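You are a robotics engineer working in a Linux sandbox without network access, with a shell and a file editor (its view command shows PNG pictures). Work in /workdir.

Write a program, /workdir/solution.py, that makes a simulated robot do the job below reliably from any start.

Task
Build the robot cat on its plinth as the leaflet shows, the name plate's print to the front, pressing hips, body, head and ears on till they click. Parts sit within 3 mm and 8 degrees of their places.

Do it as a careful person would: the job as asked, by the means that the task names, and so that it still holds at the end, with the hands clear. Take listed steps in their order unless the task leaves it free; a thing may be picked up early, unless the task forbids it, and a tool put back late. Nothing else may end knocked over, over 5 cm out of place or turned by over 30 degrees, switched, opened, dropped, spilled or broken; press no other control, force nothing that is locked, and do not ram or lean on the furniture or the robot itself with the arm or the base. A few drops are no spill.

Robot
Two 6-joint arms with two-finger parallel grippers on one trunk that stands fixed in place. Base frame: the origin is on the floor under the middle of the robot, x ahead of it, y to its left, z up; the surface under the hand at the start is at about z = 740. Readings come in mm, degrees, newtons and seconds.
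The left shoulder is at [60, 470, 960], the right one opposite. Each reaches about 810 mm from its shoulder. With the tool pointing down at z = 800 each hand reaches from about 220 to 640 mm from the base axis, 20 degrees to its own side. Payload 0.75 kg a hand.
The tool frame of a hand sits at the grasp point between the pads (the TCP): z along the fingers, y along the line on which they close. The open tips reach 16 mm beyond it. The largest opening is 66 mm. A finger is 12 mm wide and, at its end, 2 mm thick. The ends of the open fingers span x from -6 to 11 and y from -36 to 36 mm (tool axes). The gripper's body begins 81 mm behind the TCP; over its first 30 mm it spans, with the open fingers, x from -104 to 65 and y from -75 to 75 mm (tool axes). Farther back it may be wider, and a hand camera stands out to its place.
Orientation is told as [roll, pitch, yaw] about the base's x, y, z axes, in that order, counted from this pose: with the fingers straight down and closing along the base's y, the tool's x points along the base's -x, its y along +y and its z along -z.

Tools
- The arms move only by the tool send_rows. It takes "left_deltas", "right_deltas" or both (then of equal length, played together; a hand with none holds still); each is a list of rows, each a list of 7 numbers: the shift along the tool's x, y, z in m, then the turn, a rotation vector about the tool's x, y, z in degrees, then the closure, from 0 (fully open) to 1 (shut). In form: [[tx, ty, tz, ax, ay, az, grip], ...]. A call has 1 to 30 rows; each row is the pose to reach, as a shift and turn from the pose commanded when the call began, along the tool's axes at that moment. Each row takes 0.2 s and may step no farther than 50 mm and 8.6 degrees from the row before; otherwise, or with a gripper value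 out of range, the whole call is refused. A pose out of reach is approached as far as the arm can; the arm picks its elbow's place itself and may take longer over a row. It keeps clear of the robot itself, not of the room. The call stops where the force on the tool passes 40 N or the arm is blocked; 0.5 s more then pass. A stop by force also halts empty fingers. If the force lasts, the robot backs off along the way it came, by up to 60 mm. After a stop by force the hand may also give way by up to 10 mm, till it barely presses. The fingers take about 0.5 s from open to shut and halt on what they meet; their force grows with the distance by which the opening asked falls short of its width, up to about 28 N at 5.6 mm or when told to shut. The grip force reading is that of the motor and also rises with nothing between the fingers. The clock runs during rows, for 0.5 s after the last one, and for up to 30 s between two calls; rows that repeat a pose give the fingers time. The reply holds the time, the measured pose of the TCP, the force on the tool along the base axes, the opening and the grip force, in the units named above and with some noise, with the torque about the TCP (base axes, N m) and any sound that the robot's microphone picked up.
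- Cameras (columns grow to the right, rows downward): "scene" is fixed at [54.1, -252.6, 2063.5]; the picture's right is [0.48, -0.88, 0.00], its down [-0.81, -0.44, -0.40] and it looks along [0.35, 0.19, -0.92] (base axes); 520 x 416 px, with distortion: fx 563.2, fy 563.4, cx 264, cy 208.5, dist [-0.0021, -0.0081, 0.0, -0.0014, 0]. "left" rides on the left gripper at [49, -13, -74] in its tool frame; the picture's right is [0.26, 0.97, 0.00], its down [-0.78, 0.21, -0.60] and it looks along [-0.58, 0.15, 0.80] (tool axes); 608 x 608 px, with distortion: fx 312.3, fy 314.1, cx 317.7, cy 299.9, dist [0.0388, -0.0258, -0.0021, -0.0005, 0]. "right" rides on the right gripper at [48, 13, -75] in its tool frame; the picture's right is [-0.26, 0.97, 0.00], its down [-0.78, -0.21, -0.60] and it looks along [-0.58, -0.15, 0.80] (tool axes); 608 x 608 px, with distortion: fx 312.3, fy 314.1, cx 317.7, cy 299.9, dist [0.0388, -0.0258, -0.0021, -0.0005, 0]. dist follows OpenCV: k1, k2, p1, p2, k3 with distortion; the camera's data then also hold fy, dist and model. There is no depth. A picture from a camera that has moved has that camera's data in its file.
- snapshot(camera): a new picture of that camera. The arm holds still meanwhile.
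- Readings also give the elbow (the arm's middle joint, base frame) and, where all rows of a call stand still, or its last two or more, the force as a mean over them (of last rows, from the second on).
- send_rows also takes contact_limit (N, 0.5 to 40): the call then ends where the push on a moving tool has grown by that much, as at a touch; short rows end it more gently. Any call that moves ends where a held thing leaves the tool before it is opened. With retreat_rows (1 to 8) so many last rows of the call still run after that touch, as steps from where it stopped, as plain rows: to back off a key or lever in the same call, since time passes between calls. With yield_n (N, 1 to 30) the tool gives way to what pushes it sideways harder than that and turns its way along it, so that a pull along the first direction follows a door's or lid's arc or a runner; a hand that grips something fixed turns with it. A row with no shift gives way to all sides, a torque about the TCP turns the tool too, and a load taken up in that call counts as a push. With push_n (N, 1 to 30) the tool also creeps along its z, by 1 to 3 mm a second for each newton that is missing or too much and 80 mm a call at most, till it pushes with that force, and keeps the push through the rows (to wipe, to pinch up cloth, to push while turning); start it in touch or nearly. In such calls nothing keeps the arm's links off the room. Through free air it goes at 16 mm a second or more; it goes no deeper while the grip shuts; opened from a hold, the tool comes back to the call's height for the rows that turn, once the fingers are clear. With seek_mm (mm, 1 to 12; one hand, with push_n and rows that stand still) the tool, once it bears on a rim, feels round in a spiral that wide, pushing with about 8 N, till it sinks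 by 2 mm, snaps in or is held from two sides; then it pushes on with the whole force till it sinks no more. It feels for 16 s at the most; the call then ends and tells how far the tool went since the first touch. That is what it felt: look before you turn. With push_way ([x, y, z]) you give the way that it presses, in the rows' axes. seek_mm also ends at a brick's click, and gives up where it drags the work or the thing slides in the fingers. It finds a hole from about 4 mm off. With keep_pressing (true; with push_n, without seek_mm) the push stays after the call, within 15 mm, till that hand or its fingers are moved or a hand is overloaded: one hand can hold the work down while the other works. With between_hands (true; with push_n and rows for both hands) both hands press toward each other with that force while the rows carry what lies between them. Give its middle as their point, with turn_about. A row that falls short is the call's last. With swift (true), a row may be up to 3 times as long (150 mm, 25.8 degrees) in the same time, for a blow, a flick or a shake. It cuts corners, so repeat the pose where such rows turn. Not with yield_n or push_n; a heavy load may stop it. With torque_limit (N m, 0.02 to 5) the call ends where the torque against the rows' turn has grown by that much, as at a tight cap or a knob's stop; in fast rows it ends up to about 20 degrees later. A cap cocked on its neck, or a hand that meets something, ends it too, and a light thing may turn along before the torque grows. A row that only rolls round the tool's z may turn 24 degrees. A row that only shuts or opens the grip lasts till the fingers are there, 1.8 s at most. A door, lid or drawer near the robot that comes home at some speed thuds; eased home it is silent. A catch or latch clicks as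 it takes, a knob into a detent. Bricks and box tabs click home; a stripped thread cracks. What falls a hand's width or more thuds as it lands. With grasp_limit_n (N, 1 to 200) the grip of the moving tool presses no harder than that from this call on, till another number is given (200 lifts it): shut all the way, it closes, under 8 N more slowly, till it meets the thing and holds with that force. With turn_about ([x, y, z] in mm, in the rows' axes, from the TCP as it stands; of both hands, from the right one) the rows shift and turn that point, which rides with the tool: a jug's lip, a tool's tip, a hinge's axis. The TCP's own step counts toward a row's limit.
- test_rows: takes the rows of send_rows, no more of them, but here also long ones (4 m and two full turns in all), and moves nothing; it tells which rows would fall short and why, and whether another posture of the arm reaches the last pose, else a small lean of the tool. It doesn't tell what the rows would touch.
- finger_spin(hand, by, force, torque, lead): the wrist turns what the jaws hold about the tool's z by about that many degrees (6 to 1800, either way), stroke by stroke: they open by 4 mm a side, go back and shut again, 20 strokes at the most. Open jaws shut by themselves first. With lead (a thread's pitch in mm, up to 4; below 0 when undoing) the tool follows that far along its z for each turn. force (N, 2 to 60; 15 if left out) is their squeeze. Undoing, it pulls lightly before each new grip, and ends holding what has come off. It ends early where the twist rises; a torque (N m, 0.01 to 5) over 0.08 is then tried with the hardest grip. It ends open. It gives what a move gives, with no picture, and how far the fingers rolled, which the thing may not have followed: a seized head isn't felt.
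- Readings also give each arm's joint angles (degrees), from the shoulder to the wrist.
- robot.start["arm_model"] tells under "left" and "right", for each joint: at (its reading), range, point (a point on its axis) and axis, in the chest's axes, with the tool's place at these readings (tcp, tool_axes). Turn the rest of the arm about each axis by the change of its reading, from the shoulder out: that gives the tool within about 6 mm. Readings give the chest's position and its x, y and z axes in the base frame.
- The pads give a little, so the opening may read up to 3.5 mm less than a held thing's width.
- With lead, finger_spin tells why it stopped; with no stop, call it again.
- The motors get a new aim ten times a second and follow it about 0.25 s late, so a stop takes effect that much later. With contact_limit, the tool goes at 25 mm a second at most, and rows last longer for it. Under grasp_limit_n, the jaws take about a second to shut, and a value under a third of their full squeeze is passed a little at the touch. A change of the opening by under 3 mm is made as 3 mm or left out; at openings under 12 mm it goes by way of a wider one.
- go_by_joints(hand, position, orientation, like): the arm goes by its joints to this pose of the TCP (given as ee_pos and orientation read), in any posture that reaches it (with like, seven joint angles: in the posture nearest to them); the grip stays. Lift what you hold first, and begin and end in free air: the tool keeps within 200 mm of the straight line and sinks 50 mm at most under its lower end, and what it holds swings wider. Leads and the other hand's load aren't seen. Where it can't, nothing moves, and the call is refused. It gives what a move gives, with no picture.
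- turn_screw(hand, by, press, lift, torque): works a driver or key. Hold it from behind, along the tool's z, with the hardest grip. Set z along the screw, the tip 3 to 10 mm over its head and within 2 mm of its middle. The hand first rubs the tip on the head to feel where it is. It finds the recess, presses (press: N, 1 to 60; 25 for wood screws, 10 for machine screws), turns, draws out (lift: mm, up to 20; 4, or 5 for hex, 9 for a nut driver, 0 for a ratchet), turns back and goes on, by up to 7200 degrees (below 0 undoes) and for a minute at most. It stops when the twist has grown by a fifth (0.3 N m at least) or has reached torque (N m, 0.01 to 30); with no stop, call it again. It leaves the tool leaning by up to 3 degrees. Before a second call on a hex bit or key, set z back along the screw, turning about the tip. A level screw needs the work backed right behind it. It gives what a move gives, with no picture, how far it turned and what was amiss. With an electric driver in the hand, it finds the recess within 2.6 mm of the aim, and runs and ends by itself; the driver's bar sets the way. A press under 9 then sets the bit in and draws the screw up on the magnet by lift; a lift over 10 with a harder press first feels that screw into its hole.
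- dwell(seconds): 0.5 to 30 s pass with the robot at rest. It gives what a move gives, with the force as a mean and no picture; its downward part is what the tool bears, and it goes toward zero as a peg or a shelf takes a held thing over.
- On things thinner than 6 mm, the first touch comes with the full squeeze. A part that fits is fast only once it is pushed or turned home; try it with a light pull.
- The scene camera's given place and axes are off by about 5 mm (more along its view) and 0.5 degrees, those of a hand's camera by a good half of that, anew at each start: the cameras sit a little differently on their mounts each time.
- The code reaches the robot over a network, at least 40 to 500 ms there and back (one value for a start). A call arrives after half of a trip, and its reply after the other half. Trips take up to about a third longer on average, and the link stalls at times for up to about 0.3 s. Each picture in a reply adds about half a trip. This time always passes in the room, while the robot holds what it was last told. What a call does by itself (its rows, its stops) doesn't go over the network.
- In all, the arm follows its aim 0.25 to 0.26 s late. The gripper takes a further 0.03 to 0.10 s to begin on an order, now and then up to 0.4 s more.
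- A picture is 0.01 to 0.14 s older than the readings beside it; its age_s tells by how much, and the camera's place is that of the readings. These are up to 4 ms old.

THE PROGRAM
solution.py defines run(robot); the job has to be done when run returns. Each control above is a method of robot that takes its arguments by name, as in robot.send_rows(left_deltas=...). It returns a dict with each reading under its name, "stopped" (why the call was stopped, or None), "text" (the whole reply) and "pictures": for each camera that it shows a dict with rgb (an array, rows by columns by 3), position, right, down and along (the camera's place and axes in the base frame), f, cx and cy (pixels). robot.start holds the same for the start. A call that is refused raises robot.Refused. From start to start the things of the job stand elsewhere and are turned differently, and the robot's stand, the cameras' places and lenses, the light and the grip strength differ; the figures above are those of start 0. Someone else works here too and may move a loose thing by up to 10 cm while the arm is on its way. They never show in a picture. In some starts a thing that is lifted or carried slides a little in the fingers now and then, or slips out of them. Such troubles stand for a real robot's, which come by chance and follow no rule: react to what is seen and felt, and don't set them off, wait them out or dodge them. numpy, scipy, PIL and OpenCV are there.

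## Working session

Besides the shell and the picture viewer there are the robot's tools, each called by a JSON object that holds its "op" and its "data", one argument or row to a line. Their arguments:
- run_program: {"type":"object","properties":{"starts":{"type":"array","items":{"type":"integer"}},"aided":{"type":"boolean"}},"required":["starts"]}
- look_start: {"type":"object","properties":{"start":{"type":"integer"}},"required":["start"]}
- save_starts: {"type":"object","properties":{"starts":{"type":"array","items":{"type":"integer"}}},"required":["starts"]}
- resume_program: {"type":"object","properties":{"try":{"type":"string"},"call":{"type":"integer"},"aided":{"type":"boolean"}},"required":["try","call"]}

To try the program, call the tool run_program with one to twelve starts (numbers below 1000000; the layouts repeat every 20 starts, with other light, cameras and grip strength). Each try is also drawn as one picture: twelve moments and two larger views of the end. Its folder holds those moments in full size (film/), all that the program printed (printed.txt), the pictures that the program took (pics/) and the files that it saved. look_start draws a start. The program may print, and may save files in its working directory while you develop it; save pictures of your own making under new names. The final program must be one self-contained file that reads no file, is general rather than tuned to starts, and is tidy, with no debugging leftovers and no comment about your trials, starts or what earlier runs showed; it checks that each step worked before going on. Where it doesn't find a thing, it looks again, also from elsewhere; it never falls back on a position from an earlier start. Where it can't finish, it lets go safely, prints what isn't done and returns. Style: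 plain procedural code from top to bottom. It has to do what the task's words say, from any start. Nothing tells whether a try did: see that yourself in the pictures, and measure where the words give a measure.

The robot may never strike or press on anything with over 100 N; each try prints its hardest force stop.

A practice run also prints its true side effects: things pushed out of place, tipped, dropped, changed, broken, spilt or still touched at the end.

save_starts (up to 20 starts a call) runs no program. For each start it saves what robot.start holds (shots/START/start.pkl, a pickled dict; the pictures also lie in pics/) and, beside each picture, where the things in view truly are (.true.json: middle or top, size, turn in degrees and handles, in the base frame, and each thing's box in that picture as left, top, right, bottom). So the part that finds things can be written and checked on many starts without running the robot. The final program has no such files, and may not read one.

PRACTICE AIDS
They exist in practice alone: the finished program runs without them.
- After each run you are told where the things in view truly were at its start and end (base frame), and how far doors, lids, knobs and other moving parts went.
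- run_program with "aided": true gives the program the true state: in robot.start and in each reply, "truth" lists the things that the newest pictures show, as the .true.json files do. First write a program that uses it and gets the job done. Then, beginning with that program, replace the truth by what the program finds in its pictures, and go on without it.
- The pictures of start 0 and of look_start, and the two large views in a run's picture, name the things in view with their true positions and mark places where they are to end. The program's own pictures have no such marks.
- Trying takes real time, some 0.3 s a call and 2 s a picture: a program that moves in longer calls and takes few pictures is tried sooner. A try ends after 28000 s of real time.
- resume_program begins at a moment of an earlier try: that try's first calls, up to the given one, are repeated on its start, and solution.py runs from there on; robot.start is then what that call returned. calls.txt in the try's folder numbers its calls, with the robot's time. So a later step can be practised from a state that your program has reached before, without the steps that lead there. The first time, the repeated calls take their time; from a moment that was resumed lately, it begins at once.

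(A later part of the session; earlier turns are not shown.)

```bash
cd /workdir && cat src/j_carry.py src/k_fetch.py src/l_build.py src/z_run.py dev/ex7.py dev/rec.py
```

```text
# ---------------------------------------------------------------- picking up and setting down

def see_held(job, arm, view=None):
    """Measures how the part sits in the fingers."""
    view, part, tool = view or take_view(job, arm["hand"]), arm["part"], tool_of(arm)
    spread = np.kron(np.eye(2), tool[:3, :3]) * [2.5, 0.5, 2.5, 1.5, 5, 1.5]
    pose, share, count = fit_part(job, part, part["pose"], [view], spread, 25)
    pose, share, count = fit_part(job, part, pose, [view], spread / 2, 7)
    DEBUG("held", part["kind"], step_to(arm["hold"], inverse(tool) @ pose), round(share, 2), count, "gap", arm["gap"], "pic", view["id"])
    if share < 0.5:
        raise RuntimeError(f"the {part['kind']} is not seen in the fingers")
    part["pose"], arm["hold"] = pose, inverse(tool) @ pose


def see_lying(job, arm, part, turns=(0,)):
    """Measures from close by where a part lies, which may have turned by one of these angles."""
    view, middle = take_view(job, arm["hand"]), apply(part["pose"], part["model"]["middle"])
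    fits = [fit_part(job, part, motion([0, 0, 0, 0, 0, yaw], middle) @ part["pose"], [view], (3, 3, 0, 0, 0, 5), 20)
            for yaw in turns]
    pose, share, count = max(fits, key=lambda f: f[1])
    DEBUG("lying", part["kind"], step_to(part["pose"], pose)[[0, 1, 5]], round(share, 2), count, "pic", view["id"])
    if share < 0.5:
        raise RuntimeError(f"the {part['kind']} is not where it was")
    part["pose"] = pose


def grasp_part(job, part, carry):
    """Brings the fingers round a part and shuts them."""
    arm, grasp, width = carry["arm"], carry["grasp"], carry["width"]
    part["pose"] = carry["start"]
    park(job, job["arms"][OTHER[arm["hand"]]])
    arm["grip"] = max(1 - (width + SPARE) / WIDEST, 0.0)
    travel(job, arm, backed_off(part["pose"] @ grasp, LIFT))
    see_lying(job, arm, part)
    goal = part["pose"] @ grasp
    settle(job, arm, backed_off(goal, LIFT), 3.0)
    move(job, arm, goal)
    DEBUG("at grasp", step_to(goal, tool_of(arm)))
    settle(job, arm, goal, 1.5)
    set_gap(job, arm, 0)
    DEBUG("shut", step_to(goal, tool_of(arm)), "gap", arm["gap"], "of", width)
    if not width - 5 < arm["gap"] < width + 2.5:
        raise RuntimeError(f"the fingers missed the {part['kind']}")
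    slid = step_to(np.eye(4), inverse(tool_of(arm)) @ goal) * [1, 0, 1, 0, 1, 0]
    arm.update(part=part, hold=motion(slid, np.zeros(3)) @ inverse(grasp), width=width)


def pick_up(job, part, carry):
    arm = carry["arm"]
    grasp_part(job, part, carry)
    move(job, arm, backed_off(tool_of(arm), LIFT))
    see_held(job, arm)


def let_go(job, arm, rise):
    """Opens the fingers and draws them back."""
    set_gap(job, arm, 0)
    arm["part"] = None
    set_gap(job, arm, arm["width"] + SPARE)
    move(job, arm, backed_off(tool_of(arm), rise))


def set_down(job, arm, pose):
    part = arm["part"]
    travel(job, arm, shift(0, 0, LIFT - 15) @ pose @ inverse(arm["hold"]))
    see_held(job, arm)
    goal = pose @ inverse(arm["hold"])
    move(job, arm, shift(0, 0, 6) @ goal)
    move(job, arm, goal, 3.0, -2.0 * UP)
    DEBUG("set down", step_to(goal, tool_of(arm)))
    let_go(job, arm, LIFT)
    part["pose"] = pose
    see_lying(job, arm, part)


# ---------------------------------------------------------------- bringing things within reach

WORKPLACE = shift(390, 0, TABLE) @ turn(2, -90)


def slide(job, part, pull):
    """Slides a part over the table, and sees where it has got to."""
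    arm = pull["arm"]
    grasp_part(job, part, pull)
    start = part["pose"]
    move(job, arm, pull["end"] @ inverse(start) @ tool_of(arm), 10.0, np.zeros(3))
    DEBUG("slid", step_to(pull["end"], part["pose"]), arm["gap"])
    let_go(job, arm, LIFT)
    part["pose"] = motion(step_to(start, part["pose"]) * [1, 1, 0, 0, 0, 1], start[:3, 3]) @ start
    see_lying(job, arm, part, (0,) if part is job["plinth"] else range(-75, 76, 15))


def clear_space(job, boxes, keep):
    """Moves the loose parts that stand in these boxes elsewhere, and tells whether there were any."""
    inside = [part for part in job["parts"] if part["seat"] is None and part is not keep
              and room_at(apply(part["pose"], part["model"]["points"])[None], 0, boxes)[0] < 0]
    job["reserved"] = boxes
    for part in sorted(inside, key=lambda part: part["pose"][0, 3]):
        carry = take(job, part, spare_poses(job, part, RESTS[part["kind"]][:1]), LIFT)
        set_down(job, carry["arm"], carry["end"])
    job["reserved"] = []
    return bool(inside)


def bring_in_reach(job, part):
    """Pulls a part that no good grasp reaches nearer, or else clears the way to it."""
    pull = plan_pull(job, part)
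    if pull:
        DEBUG("PULL", part["kind"], pull["arm"]["hand"], step_to(pull["start"], pull["end"])[:2])
        return slide(job, part, pull)
    home = min((SHOULDER[hand] - part["pose"][:3, 3] for hand in HANDS), key=np.linalg.norm)
    lane = shift(*part["pose"][:2, 3], TABLE) @ turn(2, heading(home))
    for half in (40, 70, 100):
        if not job["reserved"] and clear_space(job, [box(lane, (-half / 2, -half, 0), (100 + half, half, 100))], part):
            return
    raise RuntimeError(f"the {part['kind']} cannot be grasped where it lies")


def take(job, part, goals, rise):
    """Gets a part into a hand in such a way that it can go to one of the goals, and returns that carry."""
    for _ in range(10):
        carry = plan_carry(job, part, goals, rise)
        if np.isinf(carry["cost"]):
            bring_in_reach(job, part)
            continue
        DEBUG("TAKE", part["kind"], carry["arm"]["hand"], carry["width"], [round(np.degrees(np.arccos(-(carry[k] @ carry["grasp"])[2, 2]*.99999))) for k in ("start", "end")], round(carry["cost"], 1), carry["final"])
        pick_up(job, part, carry)
        if carry["final"]:
            return carry
        set_down(job, carry["arm"], carry["end"])
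    raise RuntimeError(f"no good grasp of the {part['kind']} was found")


def place_plinth(job):
    """Slides the plinth, stroke by stroke, to where both arms reach all round the cat."""
    plinth, table = job["plinth"], GRASPS["plinth"]
    for _ in range(10):
        start = plinth["pose"]
        way = step_to(start, WORKPLACE)
        left = max(np.linalg.norm(way[:2]), 2.5 * abs(way[5]))
        if left < 20:
            return
        poses = [motion(way * share, start[:3, 3]) @ start for share in np.linspace(min(40 / left, 1), 1, 5)]
        clear_space(job, [box(pose, (-90, -80, 0), (90, 80, 40)) for pose in poses], plinth)
        end = motion(way * min(75 / left, 1 + 8 / left), start[:3, 3]) @ start
        costs = cost_table(job, plinth, table, [start, end], LIFT, obstacles(job, [plinth])).sum(0)
        if np.isinf(costs.min()):
            raise RuntimeError("the plinth cannot be grasped")
        DEBUG("STROKE", way[[0, 1, 5]], costs.min())
        slide(job, plinth, dict(grasp_of(job, table, costs.argmin()), start=start, end=end))
    raise RuntimeError("the plinth does not come along")


# ---------------------------------------------------------------- putting parts on

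HOVER = 12.0


def stack_of(job):
    return [part for part in job["parts"] if part["seat"] is not None]


def see_stack(job, view, kind, seat, own=()):
    """Fits the plinth with all that is on it to a view, most closely what bears this kind of part.

    Returns the seat's pose as this view has it, and the fit of one more item that moves with the stack.
    """
    plinth, stack = job["plinth"], stack_of(job)
    free = {"stack": freedom((plinth["pose"] @ seat)[:3, 3], (2.5, 2.5, 0.6, 0.3, 0.3, 1.5))}
    items = [dict(item_of(part), free=free, weight=1.0 if part["kind"] == BEARER[kind] else 0.25) for part in stack]
    items += [item_of(part) for part in neighbours(job, None, plinth["pose"][:3, 3], 300.0) if part["seat"] is None]
    result = fit([view], items, 14)
    share = result["support"].sum() / max(result["count"].sum(), 1)
    change = step_to(plinth["pose"] @ seat, result["poses"][0] @ seat)
    DEBUG("stack", change, round(share, 2), result["count"].sum(), "pic", view["id"])
    if share < 0.45:
        raise RuntimeError("the plinth is not where it was")
    flat = motion(change * [1, 1, 0, 0, 0, 1], free["stack"][0]) @ plinth["pose"]
    for part in stack:
        part["pose"] = flat @ part["seat"]
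    return result["poses"][0] @ seat


def engage(job, arm, seat):
    """Brings the held part onto the tip of its peg, and returns the tool pose at which it will be home."""
    kind = arm["part"]["kind"]
    depth = DEPTH[kind]
    for offset in ((0, 0), (0, 0), (1.5, 0), (-1.5, 0), (0, 1.5), (0, -1.5)):
        view = take_view(job, arm["hand"])
        see_held(job, arm, view)
        home = shift(*offset, 0) @ see_stack(job, view, kind, seat) @ inverse(arm["hold"])
        settle(job, arm, shift(0, 0, depth + 3) @ home, 0.8)
        DEBUG("above", step_to(shift(0, 0, depth + 3) @ home, tool_of(arm)))
        move(job, arm, shift(0, 0, depth - 7) @ home, 2.5, -1.0 * UP)
        sunk = home[2, 3] + depth - tool_of(arm)[2, 3]
        DEBUG("tried", step_to(shift(0, 0, depth) @ home, tool_of(arm)))
        if sunk > 3.5:
            return home
        move(job, arm, shift(0, 0, depth + HOVER) @ home)
    raise RuntimeError(f"the {kind} does not find its peg")


def put_on(job, part, seat):
    kind, plinth = part["kind"], job["plinth"]
    carry = take(job, part, alike(part, plinth["pose"] @ seat), DEPTH[kind] + HOVER + 5)
    arm, seat = carry["arm"], inverse(plinth["pose"]) @ carry["end"]
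    travel(job, arm, shift(0, 0, DEPTH[kind] + HOVER) @ carry["end"] @ inverse(arm["hold"]))
    MARK(job, "hover " + kind)
    job["clicked"] = False
    home = engage(job, arm, seat)
    for force in (1, 6, 11, 15, 19, 22, 25):
        x, y, z = step_to(home, tool_of(arm))[:3]
        move(job, arm, shift(x, y, min(z - 2, 0)) @ home, np.clip(z / 5, 0.8, 5), -force * UP)
        DEBUG("pushed", force, step_to(home, tool_of(arm)), job["clicked"], _LOG[-2][2][arm["hand"] + "_contact_force"])
        if job["clicked"] or kind not in CLICKS and force > 1 and tool_of(arm)[2, 3] < home[2, 3] + 1.5:
            break
    set_gap(job, arm, 0)
    DEBUG("relaxed", step_to(home, tool_of(arm)))
    view = take_view(job, arm["hand"])
    see_held(job, arm, view)
    DEBUG("seat error", step_to(see_stack(job, view, kind, seat), part["pose"]))
    let_go(job, arm, 25)
    part.update(pose=plinth["pose"] @ seat)
    view = take_view(job, arm["hand"])
    at = see_stack(job, view, kind, seat)
    pose, share, count = fit_part(job, part, at, [view], (0.4, 0.4, 3, 1, 1, 2), 16)
    DEBUG("SEATED", kind, step_to(at, pose), round(share, 2), count, TRUE(job, part, seat))
    part["seat"] = seat


def add_part(job, kind, seat):
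    """Puts on the loose part of a kind that lies most to the seat's side."""
    loose = [part for part in job["parts"] if part["kind"] == kind and part["seat"] is None]
    put_on(job, max(loose, key=lambda part: seat[0, 3] * apply(inverse(job["plinth"]["pose"]), part["pose"][:3, 3])[0]), seat)


def new_job(robot):
    kinds = ["plinth"] + [kind for kind, _ in STEPS]
    parts = [dict(kind=kind, model=model, pose=None, seat=np.eye(4) if kind == "plinth" else None)
             for kind, model in MODELS.items() for _ in range(kinds.count(kind))]
    return dict(robot=robot, arms={hand: new_arm(robot.start, hand) for hand in HANDS}, parts=parts, plinth=parts[0],
                scene=camera_reading(robot.start["pictures"]["scene"]), reserved=[], clicked=False)


def run(robot):
    job=new_job(robot)
    survey(job)
    MARK(job,'surveyed')
    place_plinth(job)
    for kind,seat in STEPS:
        MARK(job,'next '+kind)
        add_part(job,kind,seat)
    for arm in job['arms'].values(): park(job,arm)
# ---- dev recording
import pickle as _pk, time as _tm, traceback as _tb, copy as _cp
np.set_printoptions(precision=2,suppress=True,linewidth=220)
_OUT=open('out.txt','w');_LOG=[];_S={'t':0,'job':None,'pic':0,'calls':0,'truth':None}
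def DEBUG(*a): print('%6.1f'%_S['t'],*a,file=_OUT,flush=True)
def _strip(r):
    r=dict(r);r['pictures']={k:{a:b for a,b in v.items() if a!='rgb'} for k,v in r.get('pictures',{}).items()};return r
def _state(job):
    P=job['parts'];ix=lambda p:None if p is None else [i for i,o in enumerate(P) if o is p][0]
    return _cp.deepcopy(dict({k:v for k,v in job.items() if k not in('robot','arms','parts','plinth','views')},parts=[{k:v for k,v in p.items() if k!='model'} for p in P],arms={h:dict(a,part=ix(a['part'])) for h,a in job['arms'].items()}))
def _restore(robot,st):
    job=_cp.deepcopy(st);job['robot']=robot
    for p in job['parts']: p['model']=MODELS[p['kind']]
    job['plinth']=job['parts'][0]
    for a in job['arms'].values(): a['part']=None if a['part'] is None else job['parts'][a['part']]
    return job
class _Rec:
    def __init__(s,r): s.r=r;s.start=r.start;s.Refused=r.Refused;_LOG.append(('start',{},_strip(r.start)))
    def __getattr__(s,n):
        def f(**k):
            r=getattr(s.r,n)(**k);_S['calls']+=1;_LOG.append((n,k,_strip(r)));_S['t']=r.get('time_s',_S['t'])
            if r.get('truth'): _S['truth']=r['truth']
            x=[l for l in r['text'].split('\n') if l and not l.startswith(('left_','right_','chest','time','right joints','left joints'))]
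            if n!='snapshot' and (x or r['stopped']): DEBUG('   !',n,r['stopped'],x if not r['stopped'] else [l for l in x if r['stopped'] not in l])
            return r
        return f
_take_view=take_view
def take_view(job,name):
    v=_take_view(job,name);v['id']=_S['pic'];_LOG.append(('view',dict(id=_S['pic'],name=name,t=_S['t']),_state(job)));_S['pic']+=1;return v
_send=send
def send(job,arm,commands):
    q0=arm['q']
    try: _send(job,arm,commands)
    finally: _LOG.append(('sent',dict(hand=arm['hand'],q0=q0,q=arm['q'],cmd=arm['command'],t=_S['t'],errors=arm['errors'].copy(),held=arm['part'] and arm['part']['kind']),None))
def MARK(job,tag):
    _LOG.append(('mark',dict(tag=tag,call=_S['calls'],t=_S['t']),_state(job)));DEBUG('== MARK',tag,'call',_S['calls'],'pic',_S['pic'],'cpu',round(_tm.process_time()));_pk.dump(_LOG,open('log.pkl','wb'))
def _wrap(fn):
    def run(robot):
        try: fn(_Rec(robot))
        except Exception: DEBUG(_tb.format_exc());print(_tb.format_exc()[-400:])
        finally: DEBUG('cpu',_tm.process_time());_pk.dump(_LOG,open('log.pkl','wb'));_OUT.close()
    return run
_NAMES={'plinth':'weighted plinth','boot':'robot boot','leg':'ribbed leg','arm':'robot arm','tail':'cat tail','collar':'bell collar','plate':'name plate','hips':'hip block','body':'robot body','head':'cat head','ear':'cat ear'}
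def TRUE(job,part,seat):
    T=_S['truth'] or [];c=[t for t in T if t['name']==_NAMES[part['kind']]];p=[t for t in T if 'plinth' in t['name']]
    if not c or not p: return None
    t=min(c,key=lambda t:np.linalg.norm(t['centre']-part['pose'][:3,3]));p=p[0]
    xy=apply(inverse(shift(*p['centre'][:2],740)@turn(2,p['yaw'])@seat),[*t['centre'][:2],t['foot_top_z'][0]])
    return 'TRUE %s yaw %.0f tilt %s plinth %s %s'%(xy,wrap(t['yaw']-p['yaw']-heading(seat[:,0])),t['tilt'],p['centre'][:2],p['yaw'])
```

```bash
cd /workdir && cat dev/lib.py dev/build.py dev/ed.py dev/pics.py dev/t.py dev/t2.py dev/t3.py; ls runs; ls runs/010_start22; sed -n 1,200p runs/010_start22/out.txt | cut -c1-190 | grep -v cand | head -150
```

```text
import glob,pickle,json,time,sys,os
for f in sorted(glob.glob('/workdir/src/*.py')): exec(compile(open(f).read(),f,'exec'))
np.set_printoptions(precision=2,suppress=True,linewidth=200)
KIND={'weighted plinth':'plinth','robot boot':'boot','ribbed leg':'leg','robot arm':'arm','cat tail':'tail','bell collar':'collar','name plate':'plate','hip block':'hips','robot body':'body','cat head':'head','cat ear':'ear'}
CY=dict(hips=15,tail=3.5,collar=-4)
def true_pose(t):
    return shift(t['centre'][0],t['centre'][1],t['foot_top_z'][0])@turn(2,t['yaw'])@shift(0,-CY.get(KIND[t['name']],0),0)
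def true_parts(s):
    T=json.load(open(glob.glob(f'/workdir/shots/{s%20}/pics/*scene*.true.json')[0]))['things']
    return sorted([dict(kind=KIND[t['name']],model=MODELS[KIND[t['name']]],pose=true_pose(t),seat=np.eye(4) if 'plinth' in t['name'] else None) for t in T if t['name'] in KIND],key=lambda p:list(MODELS).index(p['kind']))
def overlay(view,camera,items,poses,zoom=None,size=600,pad=15,step=2.5):
    e=visible_edges(view,camera,items,poses,step)
    px=project(view,apply(inverse(camera),e['points']))
    H,W=view['image'].shape[:2]
    lo,span=np.zeros(2),max(H,W)
    if zoom is not None and np.isin(e['item'],zoom).any():
        q=px[np.isin(e['item'],zoom)];span=(q.max(0)-q.min(0)).max()+2*pad;lo=(q.max(0)+q.min(0))/2-span/2
    s=size/span
    src=np.clip(view['image'],0,255).astype(np.uint8)[:,:,::-1].copy();src[~view['clear'],0]=np.minimum(src[~view['clear'],0].astype(int)+50,255)
    im=cv2.warpAffine(src,np.array([[s,0,-lo[0]*s],[0,s,-lo[1]*s]]),(size,size),flags=cv2.INTER_CUBIC)
    for p,c in zip((px-lo)*s,e['colour']): cv2.circle(im,(int(p[0]*8),int(p[1]*8)),8 if s>1.5 else 3,(255,255,0) if c else (255,0,255),-1,cv2.LINE_AA,3)
    return im if view['name']=='scene' else im[::-1,::-1].copy()
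def sheet(ims,fn='/workdir/view/a.png',n=5):
    ims=list(ims)+[ims[0]*0]*(-len(ims)%n)
    cv2.imwrite(fn,np.vstack([np.hstack(ims[i:i+n]) for i in range(0,len(ims),n)]))
def start_of(s): return pickle.load(open(f'/workdir/shots/{s}/start.pkl','rb'))
def DEBUG(*a): pass
def compare(parts,truth):
    out=[]
    for t in truth:
        c=[p for p in parts if p['kind']==t['kind'] and p['pose'] is not None and np.linalg.norm(p['pose'][:2,3]-t['pose'][:2,3])<45]
        out.append(step_to(t['pose'],c[0]['pose'])[[0,1,5]] if c else np.full(3,np.nan))
    out=np.array(out);return out
class Still:
    def __init__(s,d): s.start=d
    def snapshot(s,camera): return s.start
import copy as _cp
def MARK(*a): pass
def restore(st,robot=None):
    job=_cp.deepcopy(st);job['robot']=robot
    for p in job['parts']: p['model']=MODELS[p['kind']]
    job['plinth']=job['parts'][0]
    for a in job['arms'].values(): a['part']=None if a['part'] is None else job['parts'][a['part']]
    return job
class Run:
    def __init__(s,name):
        s.dir=glob.glob('/workdir/runs/'+name)[0];s.log=pickle.load(open(s.dir+'/log.pkl','rb'));s.start=int(s.dir.split('start')[-1].split('_')[0])
        s.views=[(s.log[i-1][2],e[1],e[2]) for i,e in enumerate(s.log) if e[0]=='view']
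        s.files=sorted(glob.glob(s.dir+'/pics/*.png'),key=lambda f:int(os.path.basename(f).split('_')[0]));s.files=[f for f in s.files if not os.path.basename(f).startswith('000_')]
        s.marks=[(e[1],e[2]) for e in s.log if e[0]=='mark']
    def view(s,k,job=None):
        r,m,st=s.views[k];n=m['name'];assert n in s.files[k],(n,s.files[k])
        r=dict(r,pictures={n:dict(r['pictures'][n],rgb=cv2.imread(s.files[k])[:,:,::-1].copy())})
        if job is None: job=restore(st)
        else:
            for h in HANDS: job['arms'][h].update(q=st['arms'][h]['q'],gap=st['arms'][h]['gap'])
        job['robot']=Still(r);v=_take_view(job,n);v['id']=k;v['truth']=r.get('truth');return job,v
_take_view=take_view
class Ideal:
    """kinematic stand-in"""
    Refused=KeyError
    def __init__(s,d): s.start=d;s.T={h:tool_reading(d,h) for h in HANDS};s.t=0;s.gap={h:66. for h in HANDS}
    def rep(s):
        r=dict(text='',stopped=None)
        for h in HANDS:
            T=s.T[h]@turn(1,180);r[h+'_ee_pos']=T[:3,3];r[h+'_orientation']=np.degrees([np.arctan2(T[2,1],T[2,2]),-np.arcsin(T[2,0]),np.arctan2(T[1,0],T[0,0])]);r[h+'_finger_gap']=s.gap[h]
        return r
    def go_by_joints(s,hand,position,orientation,like): s.T[hand]=tool_reading({hand+'_ee_pos':position,hand+'_orientation':orientation},hand);return s.rep()
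    def send_rows(s,**k):
        for h in HANDS:
            if h+'_deltas' in k:
                R=np.array(k[h+'_deltas']);s.t+=.2*len(R)+.8;s.T[h]=s.T[h]@motion(R[-1,:6]*[1e3,1e3,1e3,1,1,1],np.zeros(3));s.gap[h]=66*(1-R[-1,6])
        return s.rep()
    def snapshot(s,camera): return s.start
def pic(R,k,kind=None,size=480,pad=25,edges=True):
    job,v=R.view(k);P=[p for p in job['parts'] if p['pose'] is not None]
    z=None
    if kind: z=[min((i for i,p in enumerate(P) if p['kind']==kind),key=lambda i:np.linalg.norm(P[i]['pose'][:3,3]-v['pose'][:3,3]))]
    if not edges: v['image']=(255*(v['image']/255.)**.6).astype(np.uint8)
    im=overlay(v,v['pose'],[item_of(p,1,[1]*6) for p in P],[p['pose'] for p in P],z,size,pad,4 if edges else 25);cv2.putText(im,str(k),(3,14),0,0.5,(0,255,255),1);return im
import glob,sys,re
s=''.join(open(f).read() for f in sorted(glob.glob('/workdir/src/*.py')))
if len(sys.argv)>1 and sys.argv[1]=='final':
    s=re.sub(r'^ *(DEBUG|MARK)\(.*\n','',s,flags=re.M).rstrip()+'\n'
else:
    s+=open('/workdir/dev/rec.py').read()+''.join(open(f).read() for f in sys.argv[1:])+'\nrun=_wrap(run)\n'
    s+='_run=run\ndef run(robot): _run(robot)\n'
compile(s,'solution.py','exec');open('/workdir/solution.py','w').write(s);print(s.count('\n'),'lines')
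def sub(f,a,b):
    f='/workdir/src/'+f if '/' not in f else f
    s=open(f).read();assert s.count(a)==1,(f,a,s.count(a));open(f,'w').write(s.replace(a,b))
def put(f,name,text):
    """replace top-level function"""
    import re
    f='/workdir/src/'+f if '/' not in f else f
    s=open(f).read();i=s.index('def '+name+'(');m=re.search(r'\n\n\n|\n*\Z',s[i:]);j=i+m.start()
    open(f,'w').write(s[:i]+text.strip('\n')+s[j:] if text.strip() else s[:i]+s[j+3:])
exec(open('/workdir/dev/lib.py').read())
ims=[];size=480
for a in sys.argv[1:]:
    if a.startswith('size='): size=int(a[5:]);continue
    if 'start' in a: R=Run(a);continue
    k,*kind=a.rstrip('!').split(':');ims.append(pic(R,int(k),kind[0] if kind else None,size,edges=not a.endswith('!')))
sheet(ims,n=min(len(ims),1920//size))
# planning feasibility with an ideal robot and no vision
exec(open('/workdir/dev/lib.py').read())
def see_held(*a): pass
def see_lying(*a): pass
_sg=set_gap
W=[0]
def set_gap(job,arm,gap):
    _sg(job,arm,max(gap,W[0]))
_gp=grasp_part
def grasp_part(job,part,c): W[0]=c['width'];_gp(job,part,c)
LAG[:]=0;LAG_SPREAD[:]=0
out=[]
def DEBUG(*a):
    if a[0]=='TAKE': out.append('%s %s%d/%d%s'%(a[1][:3],a[2][0].upper(),*a[4],'' if a[6] else '*'))
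    if a[0]=='PULL': out.append('PULL-%s%s'%(a[1],a[3].round()))
    if a[0]=='STROKE': out.append('S%.0f'%a[2])
if __name__=='__main__':
  for s in [int(a) for a in sys.argv[1:]] or range(20):
    R=Ideal(start_of(s));job=new_job(R);job['parts']=true_parts(s);job['plinth']=pl=job['parts'][0];t0=time.time();out.clear()
    try:
        place_plinth(job)
        for kind,seat in STEPS:
            P=[p for p in job['parts'] if p['kind']==kind and p['seat'] is None];G=alike(P[0],pl['pose']@seat)
            p=min(P,key=lambda p:-np.sign(G[0][1,3]-pl['pose'][1,3])*p['pose'][1,3])
            c=take(job,p,G,DEPTH[kind]+15);arm=c['arm'];g=c['end']@inverse(arm['hold'])
            travel(job,arm,shift(0,0,DEPTH[kind]+12)@g);move(job,arm,g);let_go(job,arm,30);p['seat']=seat
    except RuntimeError as e: out.append('FAIL '+str(e))
    print(s,round(time.time()-t0),round(R.t),' '.join(out),flush=True)
import sys;sys.argv=['','4']
exec(open('/workdir/dev/t.py').read())
arm=job['arms']['right'];print(tool_of(arm),arm['gap'],arm['q'])
boxes=obstacles(job)+arm_boxes(job['arms']['left'])
print([round(room_along(arm,[raised(arm,tool_of(arm),u)],boxes)[0],1) for u in range(0,100,10)])
for s in (5,9,12,17,19,2):
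    job=new_job(Still(start_of(s)));job['parts']=P=true_parts(s);p=P[0];a=job['arms']['right'];d=p['pose'][:2,3]-SHOULDER['right'][:2]
    print(s,p['pose'][:2,3],np.linalg.norm(d),heading(p['pose'][:,1]),heading(d))
    for h in [((0,12,42),WIDE,52,0),((0,8,48),WIDE,52,0),((0,8,65),WIDE,52,0),((22,8,50),WIDE,8,0),((22,8,50),DEEP,8,0),((22,8,50),unit(np.array([1,1.,0])),11,0),((22,8,50),unit(np.array([1,-1.,0])),11,0)]:
        T=grasp_table([h]);r=[]
        for B in (ROOM[:1],ROOM,obstacles(job,[p])):
            c=grasp_costs(a,p,T,p['pose'],LIFT,B);k=c.argmin();r.append('---' if np.isinf(c[k]) else 't%2.0f'%np.degrees(np.arccos(-T[0][k][2,2]*.9999)))
        print('   ',h[0],h[1],r)
exec(open('/workdir/dev/lib.py').read())
time.sleep=lambda s:None
for n in sorted(glob.glob('runs/010*')+glob.glob('runs/009*')+glob.glob('runs/008*13')):
    R=Run(n[5:]);m,st=R.marks[0];job=restore(st);N=sum(v[1]['t']<=m['t'] for v in R.views)
    V=[R.view(k,job)[1] for k in range(N)];T=true_parts(R.start);out=[]
    e=compare(job['parts'],T)
    for p in job['parts']:
        if p['kind'] in('leg','hips','tail'): continue
        near=[V[k] for k in views_of(V,apply(p['pose'],p['model']['middle']),5)];mid=apply(p['pose'],p['model']['solids'][0]['middle'])
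        f=[fit_part(job,p,motion([0,0,0,0,0,a],mid)@p['pose'],near,(2,2,0,0,0,4),7) for a in(0,180)]
        out.append('%s %3.0f'%(p['kind'][:4],(f[0][1]-.45)*f[0][2]-(f[1][1]-.45)*f[1][2]))
    print(n[5:],' '.join(out),np.abs(e[:-2]).max(0))
002_start2
003_start2
004_start2
005_start0
005_start13
005_start6
006_start2
007_start0
007_start13
007_start2
008_start13
008_start4
009_start16
009_start4
009_start9
010_start12
010_start21
010_start22
010_start38
010_start4
010_start7
calls.txt
film
film.png
log.pkl
out.txt
pics
printed.txt
solution.py
  48.6 fingers [ 1.43 -0.22 -2.18 -0.16 -0.08  0.28] 0.6556776556776557
  48.6 colours [ 1.04 -0.34  0.56 -3.57 -0.97 -1.92 -1.24 -6.08 -1.45]
  83.3 fingers [-2.81  2.27  3.39 -0.2  -0.14 -0.11] 0.7730923694779116
  83.3 colours [ 1.06  1.41 -1.05 -2.97 -0.54 -0.3  -2.02 -5.08  5.91]
  83.3 adjust [0.91 0.92 0.88 0.91 0.86 0.92 0.88 0.91 0.9  0.91 0.89 0.9  0.89 0.89 0.93 0.9 ]
  83.3 adjust [0.91 0.92 0.88 0.91 0.86 0.91 0.88 0.9  0.9  0.91 0.89 0.9  0.89 0.88 0.93 0.9 ]
  83.3 adjust [0.94 0.95 0.91 0.91 0.9  0.92 0.91 0.94 0.92 0.92 0.92 0.91 0.91 0.93 0.94 0.89]
  83.3 adjust [0.94 0.96 0.91 0.91 0.9  0.92 0.91 0.94 0.92 0.93 0.92 0.91 0.91 0.93 0.94 0.89]
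  83.3 == MARK surveyed call 37 pic 16 cpu 12
  83.3 TAKE boot left 36.0 [0, 0] 0.2 True
  94.7 lying boot [-0.29  0.25 -0.62] 0.97 151.0 pic 16
  97.4 at grasp [-0.63  2.15 -2.06  0.42  0.31 -0.19]
 100.1 shut [ 0.27 -0.65 -1.24 -0.21 -0.21  0.29] gap 34.9 of 36.0
 102.1 held boot [ 0.19  0.11 -0.31 -0.15  0.05  0.4 ] 0.99 174.0 gap 34.9 pic 17
 105.2 held boot [-0.04 -0.02 -0.01  0.08 -0.13 -0.03] 0.99 174.0 gap 34.9 pic 18
 109.0 set down [-0.19 -0.81  0.25  0.13  0.25 -0.19]
 113.8 lying boot [ 0.14 -0.92 -0.09] 0.95 155.0 pic 19
 113.8 TAKE boot right 36.0 [0, 0] 0.1 True
 122.5 lying boot [-0.4  -0.21 -0.04] 0.98 152.0 pic 20
 125.1 at grasp [ 0.67 -0.64  2.95 -0.01 -0.25  0.05]
 127.9 shut [ 0.56 -1.25  0.93 -0.02 -0.14  0.06] gap 34.9 of 36.0
 129.9 held boot [-0.26  0.26 -0.48 -0.43  0.08  0.22] 1.0 185.0 gap 34.9 pic 21
 132.7 held boot [ 0.03 -0.11  0.05  0.37  0.2   0.08] 0.97 187.0 gap 34.9 pic 22
 136.6 set down [-0.93  0.24  0.16  0.03  0.22  0.06]
 141.4 lying boot [-0.85  0.15  0.  ] 0.98 159.0 pic 23
 141.4 STROKE [-188.65   40.6     3.41] 4.367890726881608
 145.8 lying plinth [-0.13 -0.47 -0.05] 0.95 394.0 pic 24
 148.6 at grasp [ 0.29  0.49  5.06  0.05 -0.26  0.21]
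 152.4 shut [-0.39 -0.63 -0.05  0.1   0.1  -0.03] gap 7.8 of 8.0
 155.1 slid [  9.06 -10.48  -2.41  -0.28  -0.18  -1.48] 8.0
 160.0 lying plinth [ 0.06 -1.64 -0.29] 0.95 439.0 pic 25
 160.0 STROKE [-121.93   34.86    3.61] 1.2972759408297532
 163.0 lying plinth [-0.23 -0.14  0.04] 0.91 397.0 pic 26
 165.7 at grasp [-0.59  0.55  0.68  0.13  0.25  0.22]
 167.1 shut [-0.39  0.44  0.57  0.12  0.26  0.32] gap 7.8 of 8.0
 169.7 slid [ 10.49 -10.37  -2.45  -0.44  -0.12  -1.22] 8.0
 174.6 lying plinth [ 0.3  -0.85  0.16] 0.93 382.0 pic 27
 174.6 STROKE [-54.8   23.85   1.74] 0.20853251231104944
 177.6 lying plinth [-0.   -0.18  0.03] 0.86 423.0 pic 28
 180.2 at grasp [-2.2  -1.45 -1.54 -0.26  0.16  0.23]
 185.1 shut [-0.8  -0.95 -1.84 -0.35  0.15 -0.09] gap 7.8 of 8.0
 187.5 slid [ 8.66 -6.75 -0.93 -0.57 -0.3  -1.03] 8.0
 192.4 lying plinth [-0.15 -0.29 -0.26] 0.84 426.0 pic 29
 192.4 == MARK next plate call 100 pic 30 cpu 15
 192.4 TAKE plate left 16.0 [0, 0] 0.8 True
 200.1 lying plate [-0.51 -0.13  0.03] 1.0 118.0 pic 30
 202.7 at grasp [-1.04  1.42  0.25  0.1   0.35  0.11]
 205.2 shut [-0.16 -0.35  0.57 -0.07  0.02  0.2 ] gap 15.1 of 16.0
 207.2 held plate [-0.37 -0.15 -0.2   0.65 -0.45  0.23] 0.97 108.0 gap 15.1 pic 31
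 211.0 == MARK hover plate call 109 pic 32 cpu 16
 211.0 held plate [ 0.02  0.17 -0.02 -0.4   0.1  -0.19] 0.97 107.0 gap 15.1 pic 32
 211.0 stack [-0.26  0.64  0.1  -0.05  0.03 -0.01] 0.95 260.0 pic 32
 212.8 above [ 0.29  0.18  1.29 -0.09  0.17 -0.1 ]
 214.9 tried [-0.69  0.84 -7.71 -0.13  0.2   0.1 ]
 216.3 pushed 1 [-0.01 -0.19  0.02 -0.22  0.   -0.01] False [-3.2, 7.5, 4.2]
 217.7 pushed 6 [ 0.   -0.19 -0.18 -0.12  0.    0.  ] False [-8.4, 14.9, 12.0]
 219.1 relaxed [-0.   -0.11 -0.06 -0.13 -0.1   0.1 ]
 219.1 held plate [-0.4   0.04  0.42  0.28 -0.93  0.21] 1.0 69.0 gap 15.1 pic 33
 219.1 stack [ 0.05  0.19  0.02 -0.07 -0.03 -0.03] 0.95 190.0 pic 33
 219.1 seat error [ 0.08 -0.67 -0.82 -1.03  0.26 -0.16]
 224.2 stack [-0.03  0.18  0.18 -0.06  0.05 -0.05] 0.98 280.0 pic 34
 224.2 SEATED plate [ 0.12 -0.32 -0.58 -0.29 -0.19  0.05] 0.99 109.0 TRUE [-0.14 -0.01  0.  ] yaw 0 tilt 0 plinth [387.0, -4.0] -91.0
 224.2 == MARK next boot call 120 pic 35 cpu 16
 224.2 TAKE boot left 52.0 [0, 0] 4.7 True
 228.9 lying boot [-0.28  0.01 -0.15] 0.97 159.0 pic 35
 231.4 at grasp [-0.2   0.59 -2.9   0.27  0.42  0.31]
 234.1 shut [ 0.45 -0.62  0.64 -0.17 -0.23 -0.08] gap 51.2 of 52.0
 236.2 held boot [-0.37  0.06 -0.31  0.15  0.   -0.15] 1.0 168.0 gap 51.2 pic 36
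 240.0 == MARK hover boot call 128 pic 37 cpu 16
 240.0 held boot [ 0.14  0.11 -0.12 -0.57 -0.03 -0.02] 0.99 171.0 gap 51.2 pic 37
 240.0 stack [-0.1  -0.23 -0.11  0.02 -0.08  0.02] 0.96 301.0 pic 37
 246.6 above [-0.17  0.76 -2.04  0.03  0.12 -0.11]
 248.3 tried [ 0.19  0.21 -7.85  0.    0.12  0.13]
 251.5 pushed 1 [ 0.33 -0.26  0.97  0.12  0.1   0.14] False [2.0, -2.2, 4.8]
 252.8 pushed 6 [ 0.52 -0.29  0.51  0.03 -0.09  0.02] False [8.8, -12.9, 12.1]
 254.3 relaxed [ 0.04 -0.17  2.57  0.12  0.1   0.15]
 254.3 held boot [-0.04 -0.03 -0.25  0.12 -0.5  -0.12] 0.94 141.0 gap 51.2 pic 38
 254.3 stack [ 0.11 -0.04  0.02 -0.07  0.02  0.03] 0.95 575.0 pic 38
 254.3 seat error [ 0.02 -0.18  2.62 -0.24  0.11  0.17]
 259.3 stack [-0.2   0.03 -0.2  -0.05  0.02 -0.  ] 0.91 557.0 pic 39
 259.3 SEATED boot [-0.15 -0.09  0.57 -0.41 -0.29  0.12] 0.99 155.0 TRUE [ 0.04 -0.38  0.  ] yaw 0 tilt 0 plinth [387.0, -4.0] -91.0
 259.3 == MARK next boot call 143 pic 40 cpu 16
 259.3 TAKE boot right 52.0 [0, 0] 4.6 True
 267.4 lying boot [0.22 0.09 0.03] 0.96 166.0 pic 40
 270.2 at grasp [-0.79 -1.08 -2.53 -0.13  0.32  0.11]
 272.9 shut [-0.21 -0.45 -0.32  0.1   0.1  -0.1 ] gap 51.2 of 52.0
 274.9 held boot [-0.24  0.02 -0.15  0.13 -0.22  0.02] 0.99 184.0 gap 51.2 pic 41
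 278.2 == MARK hover boot call 152 pic 42 cpu 17
 278.2 held boot [ 0.15  0.05 -0.01 -0.16  0.37 -0.06] 0.98 185.0 gap 51.2 pic 42
 278.2 stack [ 0.24 -0.61  0.22 -0.    0.06 -0.02] 0.99 247.0 pic 42
 280.2 above [-0.07  0.52 -0.46 -0.09 -0.02 -0.01]
 282.0 tried [-0.3  -0.6  -8.96  0.01 -0.1   0.08]
 285.3 pushed 1 [-0.6  -0.3   0.19  0.09 -0.12 -0.01] False [1.1, 0.4, 6.8]
 286.7 pushed 6 [ 0.02  0.48 -0.02 -0.11 -0.02 -0.04] False [-13.9, -18.8, 13.7]
 288.1 relaxed [ 0.03  0.36  0.07 -0.21  0.08 -0.05]
 288.1 held boot [-0.05 -0.06 -0.35  0.41 -0.63  0.14] 0.99 149.0 gap 51.2 pic 43
 288.1 stack [ 0.07 -0.02  0.03 -0.01  0.09  0.01] 0.93 644.0 pic 43
 288.1 seat error [ 0.2   0.29  0.36  0.36 -0.31 -0.16]
 293.2 stack [-0.    0.18  0.23  0.    0.12 -0.01] 0.96 631.0 pic 44
 293.2 SEATED boot [ 0.2   0.29  0.59  0.44 -0.24 -0.15] 0.99 176.0 TRUE [-0.97  0.37  0.  ] yaw 0 tilt 0 plinth [387.0, -4.0] -91.0
 293.2 == MARK next leg call 163 pic 45 cpu 17
 293.2 TAKE leg left 25.0 [50, 50] 11.7 True
 304.6 lying leg [-0.31 -0.27 -2.9 ] 0.95 141.0 pic 45
 307.2 at grasp [ 1.12 -0.43  2.43 -0.03 -0.13  0.12]
 310.8 shut [ 0.08  0.69  0.02  0.06 -0.05  0.17] gap 23.1 of 25.0
 312.8 held leg [ 0.76 -0.39 -1.    0.51  1.45 -0.35] 0.72 64.0 gap 23.1 pic 46
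 320.1 == MARK hover leg call 174 pic 47 cpu 20
 320.1 held leg [-1.24  0.41  1.83 -0.24 -3.59  0.24] 0.86 63.0 gap 23.1 pic 47
 320.1 stack [-0.62  0.23 -0.2   0.07 -0.    0.13] 0.98 495.0 pic 47
 324.6 above [-0.05 -0.14  1.1   0.13 -0.07  0.03]
 326.7 tried [-0.71  0.04 -8.14  0.09 -0.1  -0.09]
 329.1 pushed 1 [-0.38 -0.31  0.56 -0.07  0.4   0.36] False [-12.4, 10.1, 7.1]
 330.7 pushed 6 [-0.28 -0.42  0.47 -0.25  0.02  0.08] False [-11.4, 8.6, 14.5]
 332.2 relaxed [-0.26 -0.32  0.66 -0.19  0.13  0.04]
 332.2 held leg [ 0.87 -0.   -1.54 -0.25  1.87  0.15] 0.81 85.0 gap 23.1 pic 48
 332.2 stack [-0.14  0.02  0.12  0.08 -0.04  0.05] 0.98 398.0 pic 48
 332.2 seat error [ 0.46  1.02  0.44  1.22 -1.14  0.15]
 337.3 stack [-0.07  0.01  0.12  0.08 -0.04  0.  ] 0.96 474.0 pic 49
 337.3 SEATED leg [ 0.19  0.42 -0.14 -0.05  0.1  -0.92] 0.87 134.0 TRUE [-0.46 -0.44  0.  ] yaw 14 tilt 0 plinth [387.0, -4.0] -91.0
 337.3 == MARK next leg call 187 pic 50 cpu 20
 337.3 TAKE leg right 25.0 [10, 10] 0.4 True
 347.8 lying leg [-0.57 -0.44 -0.46] 0.98 124.0 pic 50
 350.5 at grasp [-1.3  -0.48 -2.03 -0.27  0.26 -0.02]
 352.9 shut [ 0.75  1.17 -0.13  0.08 -0.1   0.  ] gap 23.7 of 25.0
 355.0 held leg [ 0.35  0.16 -0.55  0.03 -0.25  0.15] 0.94 135.0 gap 23.7 pic 51
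 358.8 == MARK hover leg call 196 pic 52 cpu 22
 358.8 held leg [ 0.09  0.03 -0.14  0.06  0.06  0.16] 0.85 134.0 gap 23.7 pic 52
 358.8 stack [ 0.73 -0.02  0.26 -0.11  0.19 -0.12] 0.96 490.0 pic 52
 365.3 above [-0.73  0.48 -1.09 -0.11  0.12  0.  ]
 366.9 tried [-1.01 -0.5  -9.98 -0.14  0.06  0.07]
 369.1 pushed 1 [-1.33 -0.88  0.29 -0.09  0.11 -0.06] False [-4.5, -6.1, 5.6]
 370.6 pushed 6 [-1.06 -0.74  0.11  0.12 -0.13 -0.15] False [7.9, 10.3, 15.4]
 372.0 relaxed [-1.17 -0.76  0.3   0.17 -0.05 -0.13]
 372.0 held leg [-0.09 -0.05  0.14  0.14 -0.03  0.14] 0.84 102.0 gap 23.7 pic 53
 372.0 stack [-0.04 -0.08  0.09 -0.05  0.13 -0.03] 0.9 604.0 pic 53
 372.0 seat error [-0.99 -0.39  0.44 -0.   -0.   -0.21]
 377.1 stack [ 0.22 -0.16 -0.06 -0.02  0.13  0.01] 0.96 627.0 pic 54
 377.1 SEATED leg [-0.82 -0.21  0.31  0.2  -0.36 -0.16] 0.97 133.0 TRUE [-0.6 -0.2  0. ] yaw 0 tilt 0 plinth [387.0, -4.0] -91.0
 377.1 == MARK next hips call 211 pic 55 cpu 22
 377.1 TAKE hips left 24.0 [20, 20] 6.0 True
 386.0 lying hips [-0.58 -0.02 -0.04] 0.88 303.0 pic 55
 388.7 at grasp [-3.34  0.68 -0.34  0.4   0.38 -0.27]
 391.3 shut [-0.87 -1.33  1.72 -0.08  0.29  0.13] gap 22.9 of 24.0
 393.3 held hips [ 0.43  0.11 -1.52 -0.02  0.16 -0.32] 0.95 358.0 gap 22.9 pic 56
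 397.8 == MARK hover hips call 220 pic 57 cpu 22
 397.8 held hips [ 0.06 -0.12 -0.25  0.14 -0.1   0.17] 0.95 357.0 gap 22.9 pic 57
 397.8 stack [-0.46  0.89  0.17 -0.09  0.03 -0.14] 0.98 168.0 pic 57
 400.9 above [ 0.26 -0.25  0.48  0.03  0.02 -0.07]
 402.8 tried [ -0.36   0.35 -11.28   0.01   0.07  -0.21]
 404.1 pushed 1 [ 0.17 -0.53  1.29 -0.19 -0.33 -0.1 ] False [5.4, -11.2, 11.4]
```

View /workdir/start0/pics/000_scene.png

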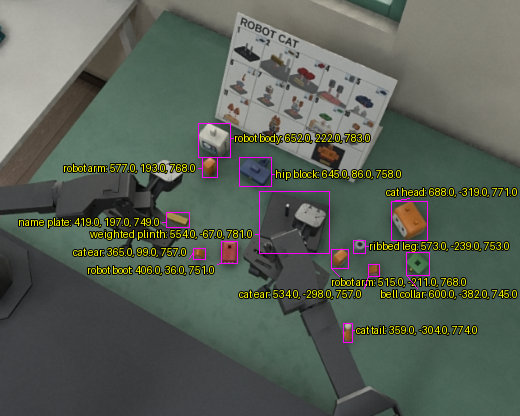

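```bash
cd /workdir && grep -v cand runs/010_start22/out.txt | sed -n 150,330p | cut -c1-170 | grep -E "TAKE|pushed|SEATED|!|tried|relaxed|Error"
```

```text
 404.1 pushed 1 [ 0.17 -0.53  1.29 -0.19 -0.33 -0.1 ] False [5.4, -11.2, 11.4]
 405.5 pushed 6 [ 0.19 -0.5   1.27 -0.09 -0.23 -0.16] False [-6.7, 10.6, 12.8]
 407.0    ! send_rows None ['heard: snap']
 407.0 pushed 11 [ 0.06 -0.55  0.16  0.28 -0.04  0.09] True [-2.7, 1.1, 22.1]
 408.5 relaxed [ 0.17 -0.43  0.24  0.28  0.06  0.1 ]
 413.6 SEATED hips [ 0.22  0.15 -0.01  0.34 -0.11 -0.06] 0.9 354.0 TRUE [-0.4 15.   0. ] yaw 0 tilt 0 plinth [387.0, -4.0] -91.0
 413.6 TAKE tail right 22.0 [10, 10] 1.3 True
 444.0 tried [-0.49 -0.44 -9.91 -0.08 -0.3  -0.07]
 446.1 pushed 1 [ 0.27  0.53  0.02  0.32 -0.11 -0.08] False [2.6, 4.0, 5.9]
 447.5 pushed 6 [ 0.29  0.64 -0.15  0.02 -0.2  -0.04] False [-9.9, -12.6, 10.7]
 448.9 relaxed [ 0.4   0.7   3.33 -0.08 -0.01 -0.2 ]
 454.1 SEATED tail [ 0.41  0.25 -0.14 -0.04  0.29 -0.04] 0.93 220.0 TRUE [-0.91  3.99  0.  ] yaw 0 tilt 0 plinth [387.0, -4.0] -91.0
 454.1 TAKE body left 12.0 [10, 10] 6.8 True
 483.8 tried [-0.24 -0.12 -7.38  0.1   0.11 -0.07]
 485.9 pushed 1 [-0.26 -0.43  1.52 -0.19  0.01 -0.2 ] False [14.0, -19.7, 6.7]
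 487.3 pushed 6 [-0.37 -0.56  1.47 -0.2  -0.19 -0.02] False [2.5, -3.4, 13.4]
 488.7 pushed 11 [-0.47 -0.56  1.27 -0.11 -0.19  0.  ] False [-5.3, 6.9, 16.2]
 490.1    ! send_rows None ['heard: snap']
 490.1 pushed 15 [-0.36 -0.15  0.48 -0.11 -0.19 -0.01] True [-12.1, 17.8, 19.5]
 491.7 relaxed [-0.26 -0.04  0.65 -0.11 -0.09 -0.  ]
 496.9 SEATED body [-0.5  -0.17  0.69  0.09 -0.09  0.23] 0.89 458.0 TRUE [-0.14 -0.    0.  ] yaw 0 tilt 0 plinth [387.0, -4.0] -91.0
 496.9 TAKE arm left 28.0 [20, 20] 2.3 True
 521.5 tried [ -0.85   0.33 -10.6    0.1    0.19   0.08]
 524.1 pushed 1 [-1.26  0.6   0.41 -0.34 -0.21 -0.13] False [4.0, -2.9, 7.7]
 525.5 pushed 6 [-1.16  0.6   0.3  -0.35 -0.13  0.04] False [-2.7, 2.1, 12.6]
 526.9 relaxed [-1.04  0.59  0.38 -0.74 -0.23  0.04]
 532.1 SEATED arm [-0.66 -0.77 -0.44 -1.01  0.12 -0.2 ] 0.99 191.0 TRUE [0.73 0.79 0.  ] yaw 0 tilt 1 plinth [387.0, -4.0] -91.0
 532.1 TAKE arm right 28.0 [20, 20] 2.4 True
 557.5 tried [ 0.02 -0.34 -8.88 -0.31  0.01 -0.08]
 560.2 pushed 1 [ 0.02  0.31 -0.04  0.05  0.24 -0.03] False [2.1, 1.7, 8.6]
 561.6 pushed 6 [ 0.27  0.15 -0.21  0.33 -0.13  0.05] False [8.6, 6.1, 15.2]
 563.0 relaxed [ 0.18 -0.05 -0.02  0.33 -0.13  0.15]
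 568.2 SEATED arm [ 0.08  0.41 -0.09  0.53  0.11  0.2 ] 0.92 199.0 TRUE [-0.55  0.77  0.  ] yaw 0 tilt 1 plinth [387.0, -4.0] -91.0
 568.2 TAKE collar right 44.0 [10, 10] 5.5 True
 591.4 tried [ 0.53 -0.47 -6.85 -0.14 -0.12 -0.3 ]
 593.4 pushed 1 [ 0.16 -0.15 -0.19  0.17 -0.02 -0.29] False [9.0, 12.7, 8.9]
 594.8 pushed 6 [ 0.25 -0.03 -0.48  0.16 -0.12 -0.09] False [10.6, 15.3, 19.2]
 596.2 relaxed [ 0.44  0.47  3.74  0.26 -0.23 -0.2 ]
 601.2 SEATED collar [ 0.91  0.24 -0.66  0.46  0.85 -0.1 ] 0.97 158.0 TRUE [-0.09 -3.    0.  ] yaw 0 tilt 0 plinth [387.0, -4.0] -91.0
 601.2 TAKE head right 52.0 [30, 30] 3.5 True
 625.5 tried [-0.02  0.22 -5.51  0.23  0.14 -0.16]
 627.5 pushed 1 [ 0.21  0.33  5.31  0.42 -0.04 -0.22] False [1.0, -3.0, 13.5]
 629.6 pushed 6 [ 0.42  0.32  4.8   0.33  0.05 -0.17] False [-3.2, -4.0, 16.8]
 631.6    ! send_rows None ['heard: snap']
 631.6 pushed 11 [ 0.06  0.    0.4   0.34  0.14 -0.29] True [6.7, 5.1, 21.0]
 633.2 relaxed [ 0.15  0.11  0.31  0.34  0.13 -0.39]
 638.4 SEATED head [-0.69 -0.19  0.94  0.51 -0.   -0.21] 0.93 328.0 TRUE [-0.14 -0.    0.  ] yaw 0 tilt 1 plinth [387.0, -4.0] -91.0
 638.4 TAKE ear left 18.0 [10, 10] 1.5 True
 663.3 tried [ 0.52  0.35 -2.04 -0.56 -0.52 -0.03]
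 672.6 tried [-0.04 -0.45 -3.88 -0.34 -0.19 -0.02]
 674.6 pushed 1 [-0.06 -0.38 -0.61 -0.15 -0.    0.09] False [2.9, -2.7, 8.3]
 676.1 pushed 6 [-0.26  0.14 -1.07 -0.42 -0.3  -0.11] False [5.9, -6.2, 16.1]
 677.8 pushed 11 [-0.34  0.44 -1.17 -0.05 -0.1   0.1 ] False [-6.3, 8.2, 14.0]
 679.2    ! send_rows None ['heard: snap']
 679.2 pushed 15 [ 0.03  0.56 -2.34 -0.44 -0.42  0.18] True [11.6, -12.5, 31.8]
 680.6 relaxed [ 0.32  0.46 -2.16 -0.63 -0.42  0.17]
 685.7 SEATED ear [ 0.73 -0.13 -1.04 -0.43 -0.62  1.11] 0.94 71.0 TRUE [-1.14 -0.37  0.  ] yaw 0 tilt 1 plinth [387.0, -4.0] -91.0
 685.7 TAKE ear right 18.0 [10, 10] 1.0 True
 715.4 tried [ 0.2   0.7  -8.95  0.11  0.18 -0.04]
 716.8 pushed 1 [ 0.5   1.01 -0.32  0.11 -0.02 -0.07] False [12.6, 13.9, 7.8]
 718.2 pushed 6 [ 1.01  0.3  -0.78  0.11 -0.21 -0.1 ] False [12.6, 14.6, 19.9]
 719.8 pushed 11 [ 0.91 -0.22 -1.07 -0.09  0.38 -0.11] False [-9.5, -10.6, 13.9]
 721.2 pushed 15 [ 0.51 -0.82 -0.94  0.2   0.08 -0.03] False [9.6, 10.5, 18.6]
 723.0    ! send_rows stopped in row 3 (right hand): the force on the tool passed its limit at 40 N (the readings are from after the stop); the commanded pose is now the 
```

```bash
cd /workdir && cat runs/010_start22/printed.txt | tail -30 | cut -c1-400; tail -5 runs/010_start22/calls.txt | cut -c1-300; for s in 12 21 38 4 7; do echo == $s; tail -4 runs/010_start$s/out.txt | cut -c1-200; done
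```

```text
    try: _send(job,arm,commands)
         ~~~~~^^^^^^^^^^^^^^^^^^
  File "solution.py", line 665, in send
    raise RuntimeError(f"the {hand} arm was stopped: {reply['stopped'] or 'out of reach'}")
RuntimeError: the right arm was stopped: stopped in row 3 (right hand): the force on the tool passed its limit at 40 N (the readings are from after the stop); the commanded pose is now the measured one

419 716.8 s send_rows
420 718.2 s send_rows
421 719.8 s send_rows
422 721.2 s send_rows
423 723.0 s send_rows
== 12
    raise RuntimeError(f"the {part['kind']} is not where it was")
RuntimeError: the leg is not where it was

 345.2 cpu 24.91114334
== 21
    raise RuntimeError(f"the {part['kind']} is not where it was")
RuntimeError: the plinth is not where it was

 214.3 cpu 18.178524684
== 38
    raise RuntimeError(f"the {part['kind']} is not where it was")
RuntimeError: the plinth is not where it was

 179.6 cpu 16.378268678
== 4
    raise RuntimeError(f"the {part['kind']} is not where it was")
RuntimeError: the plinth is not where it was

 147.9 cpu 13.906732121
== 7
    raise RuntimeError(f"the fingers missed the {part['kind']}")
RuntimeError: the fingers missed the hips

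 387.1 cpu 25.544626691
```

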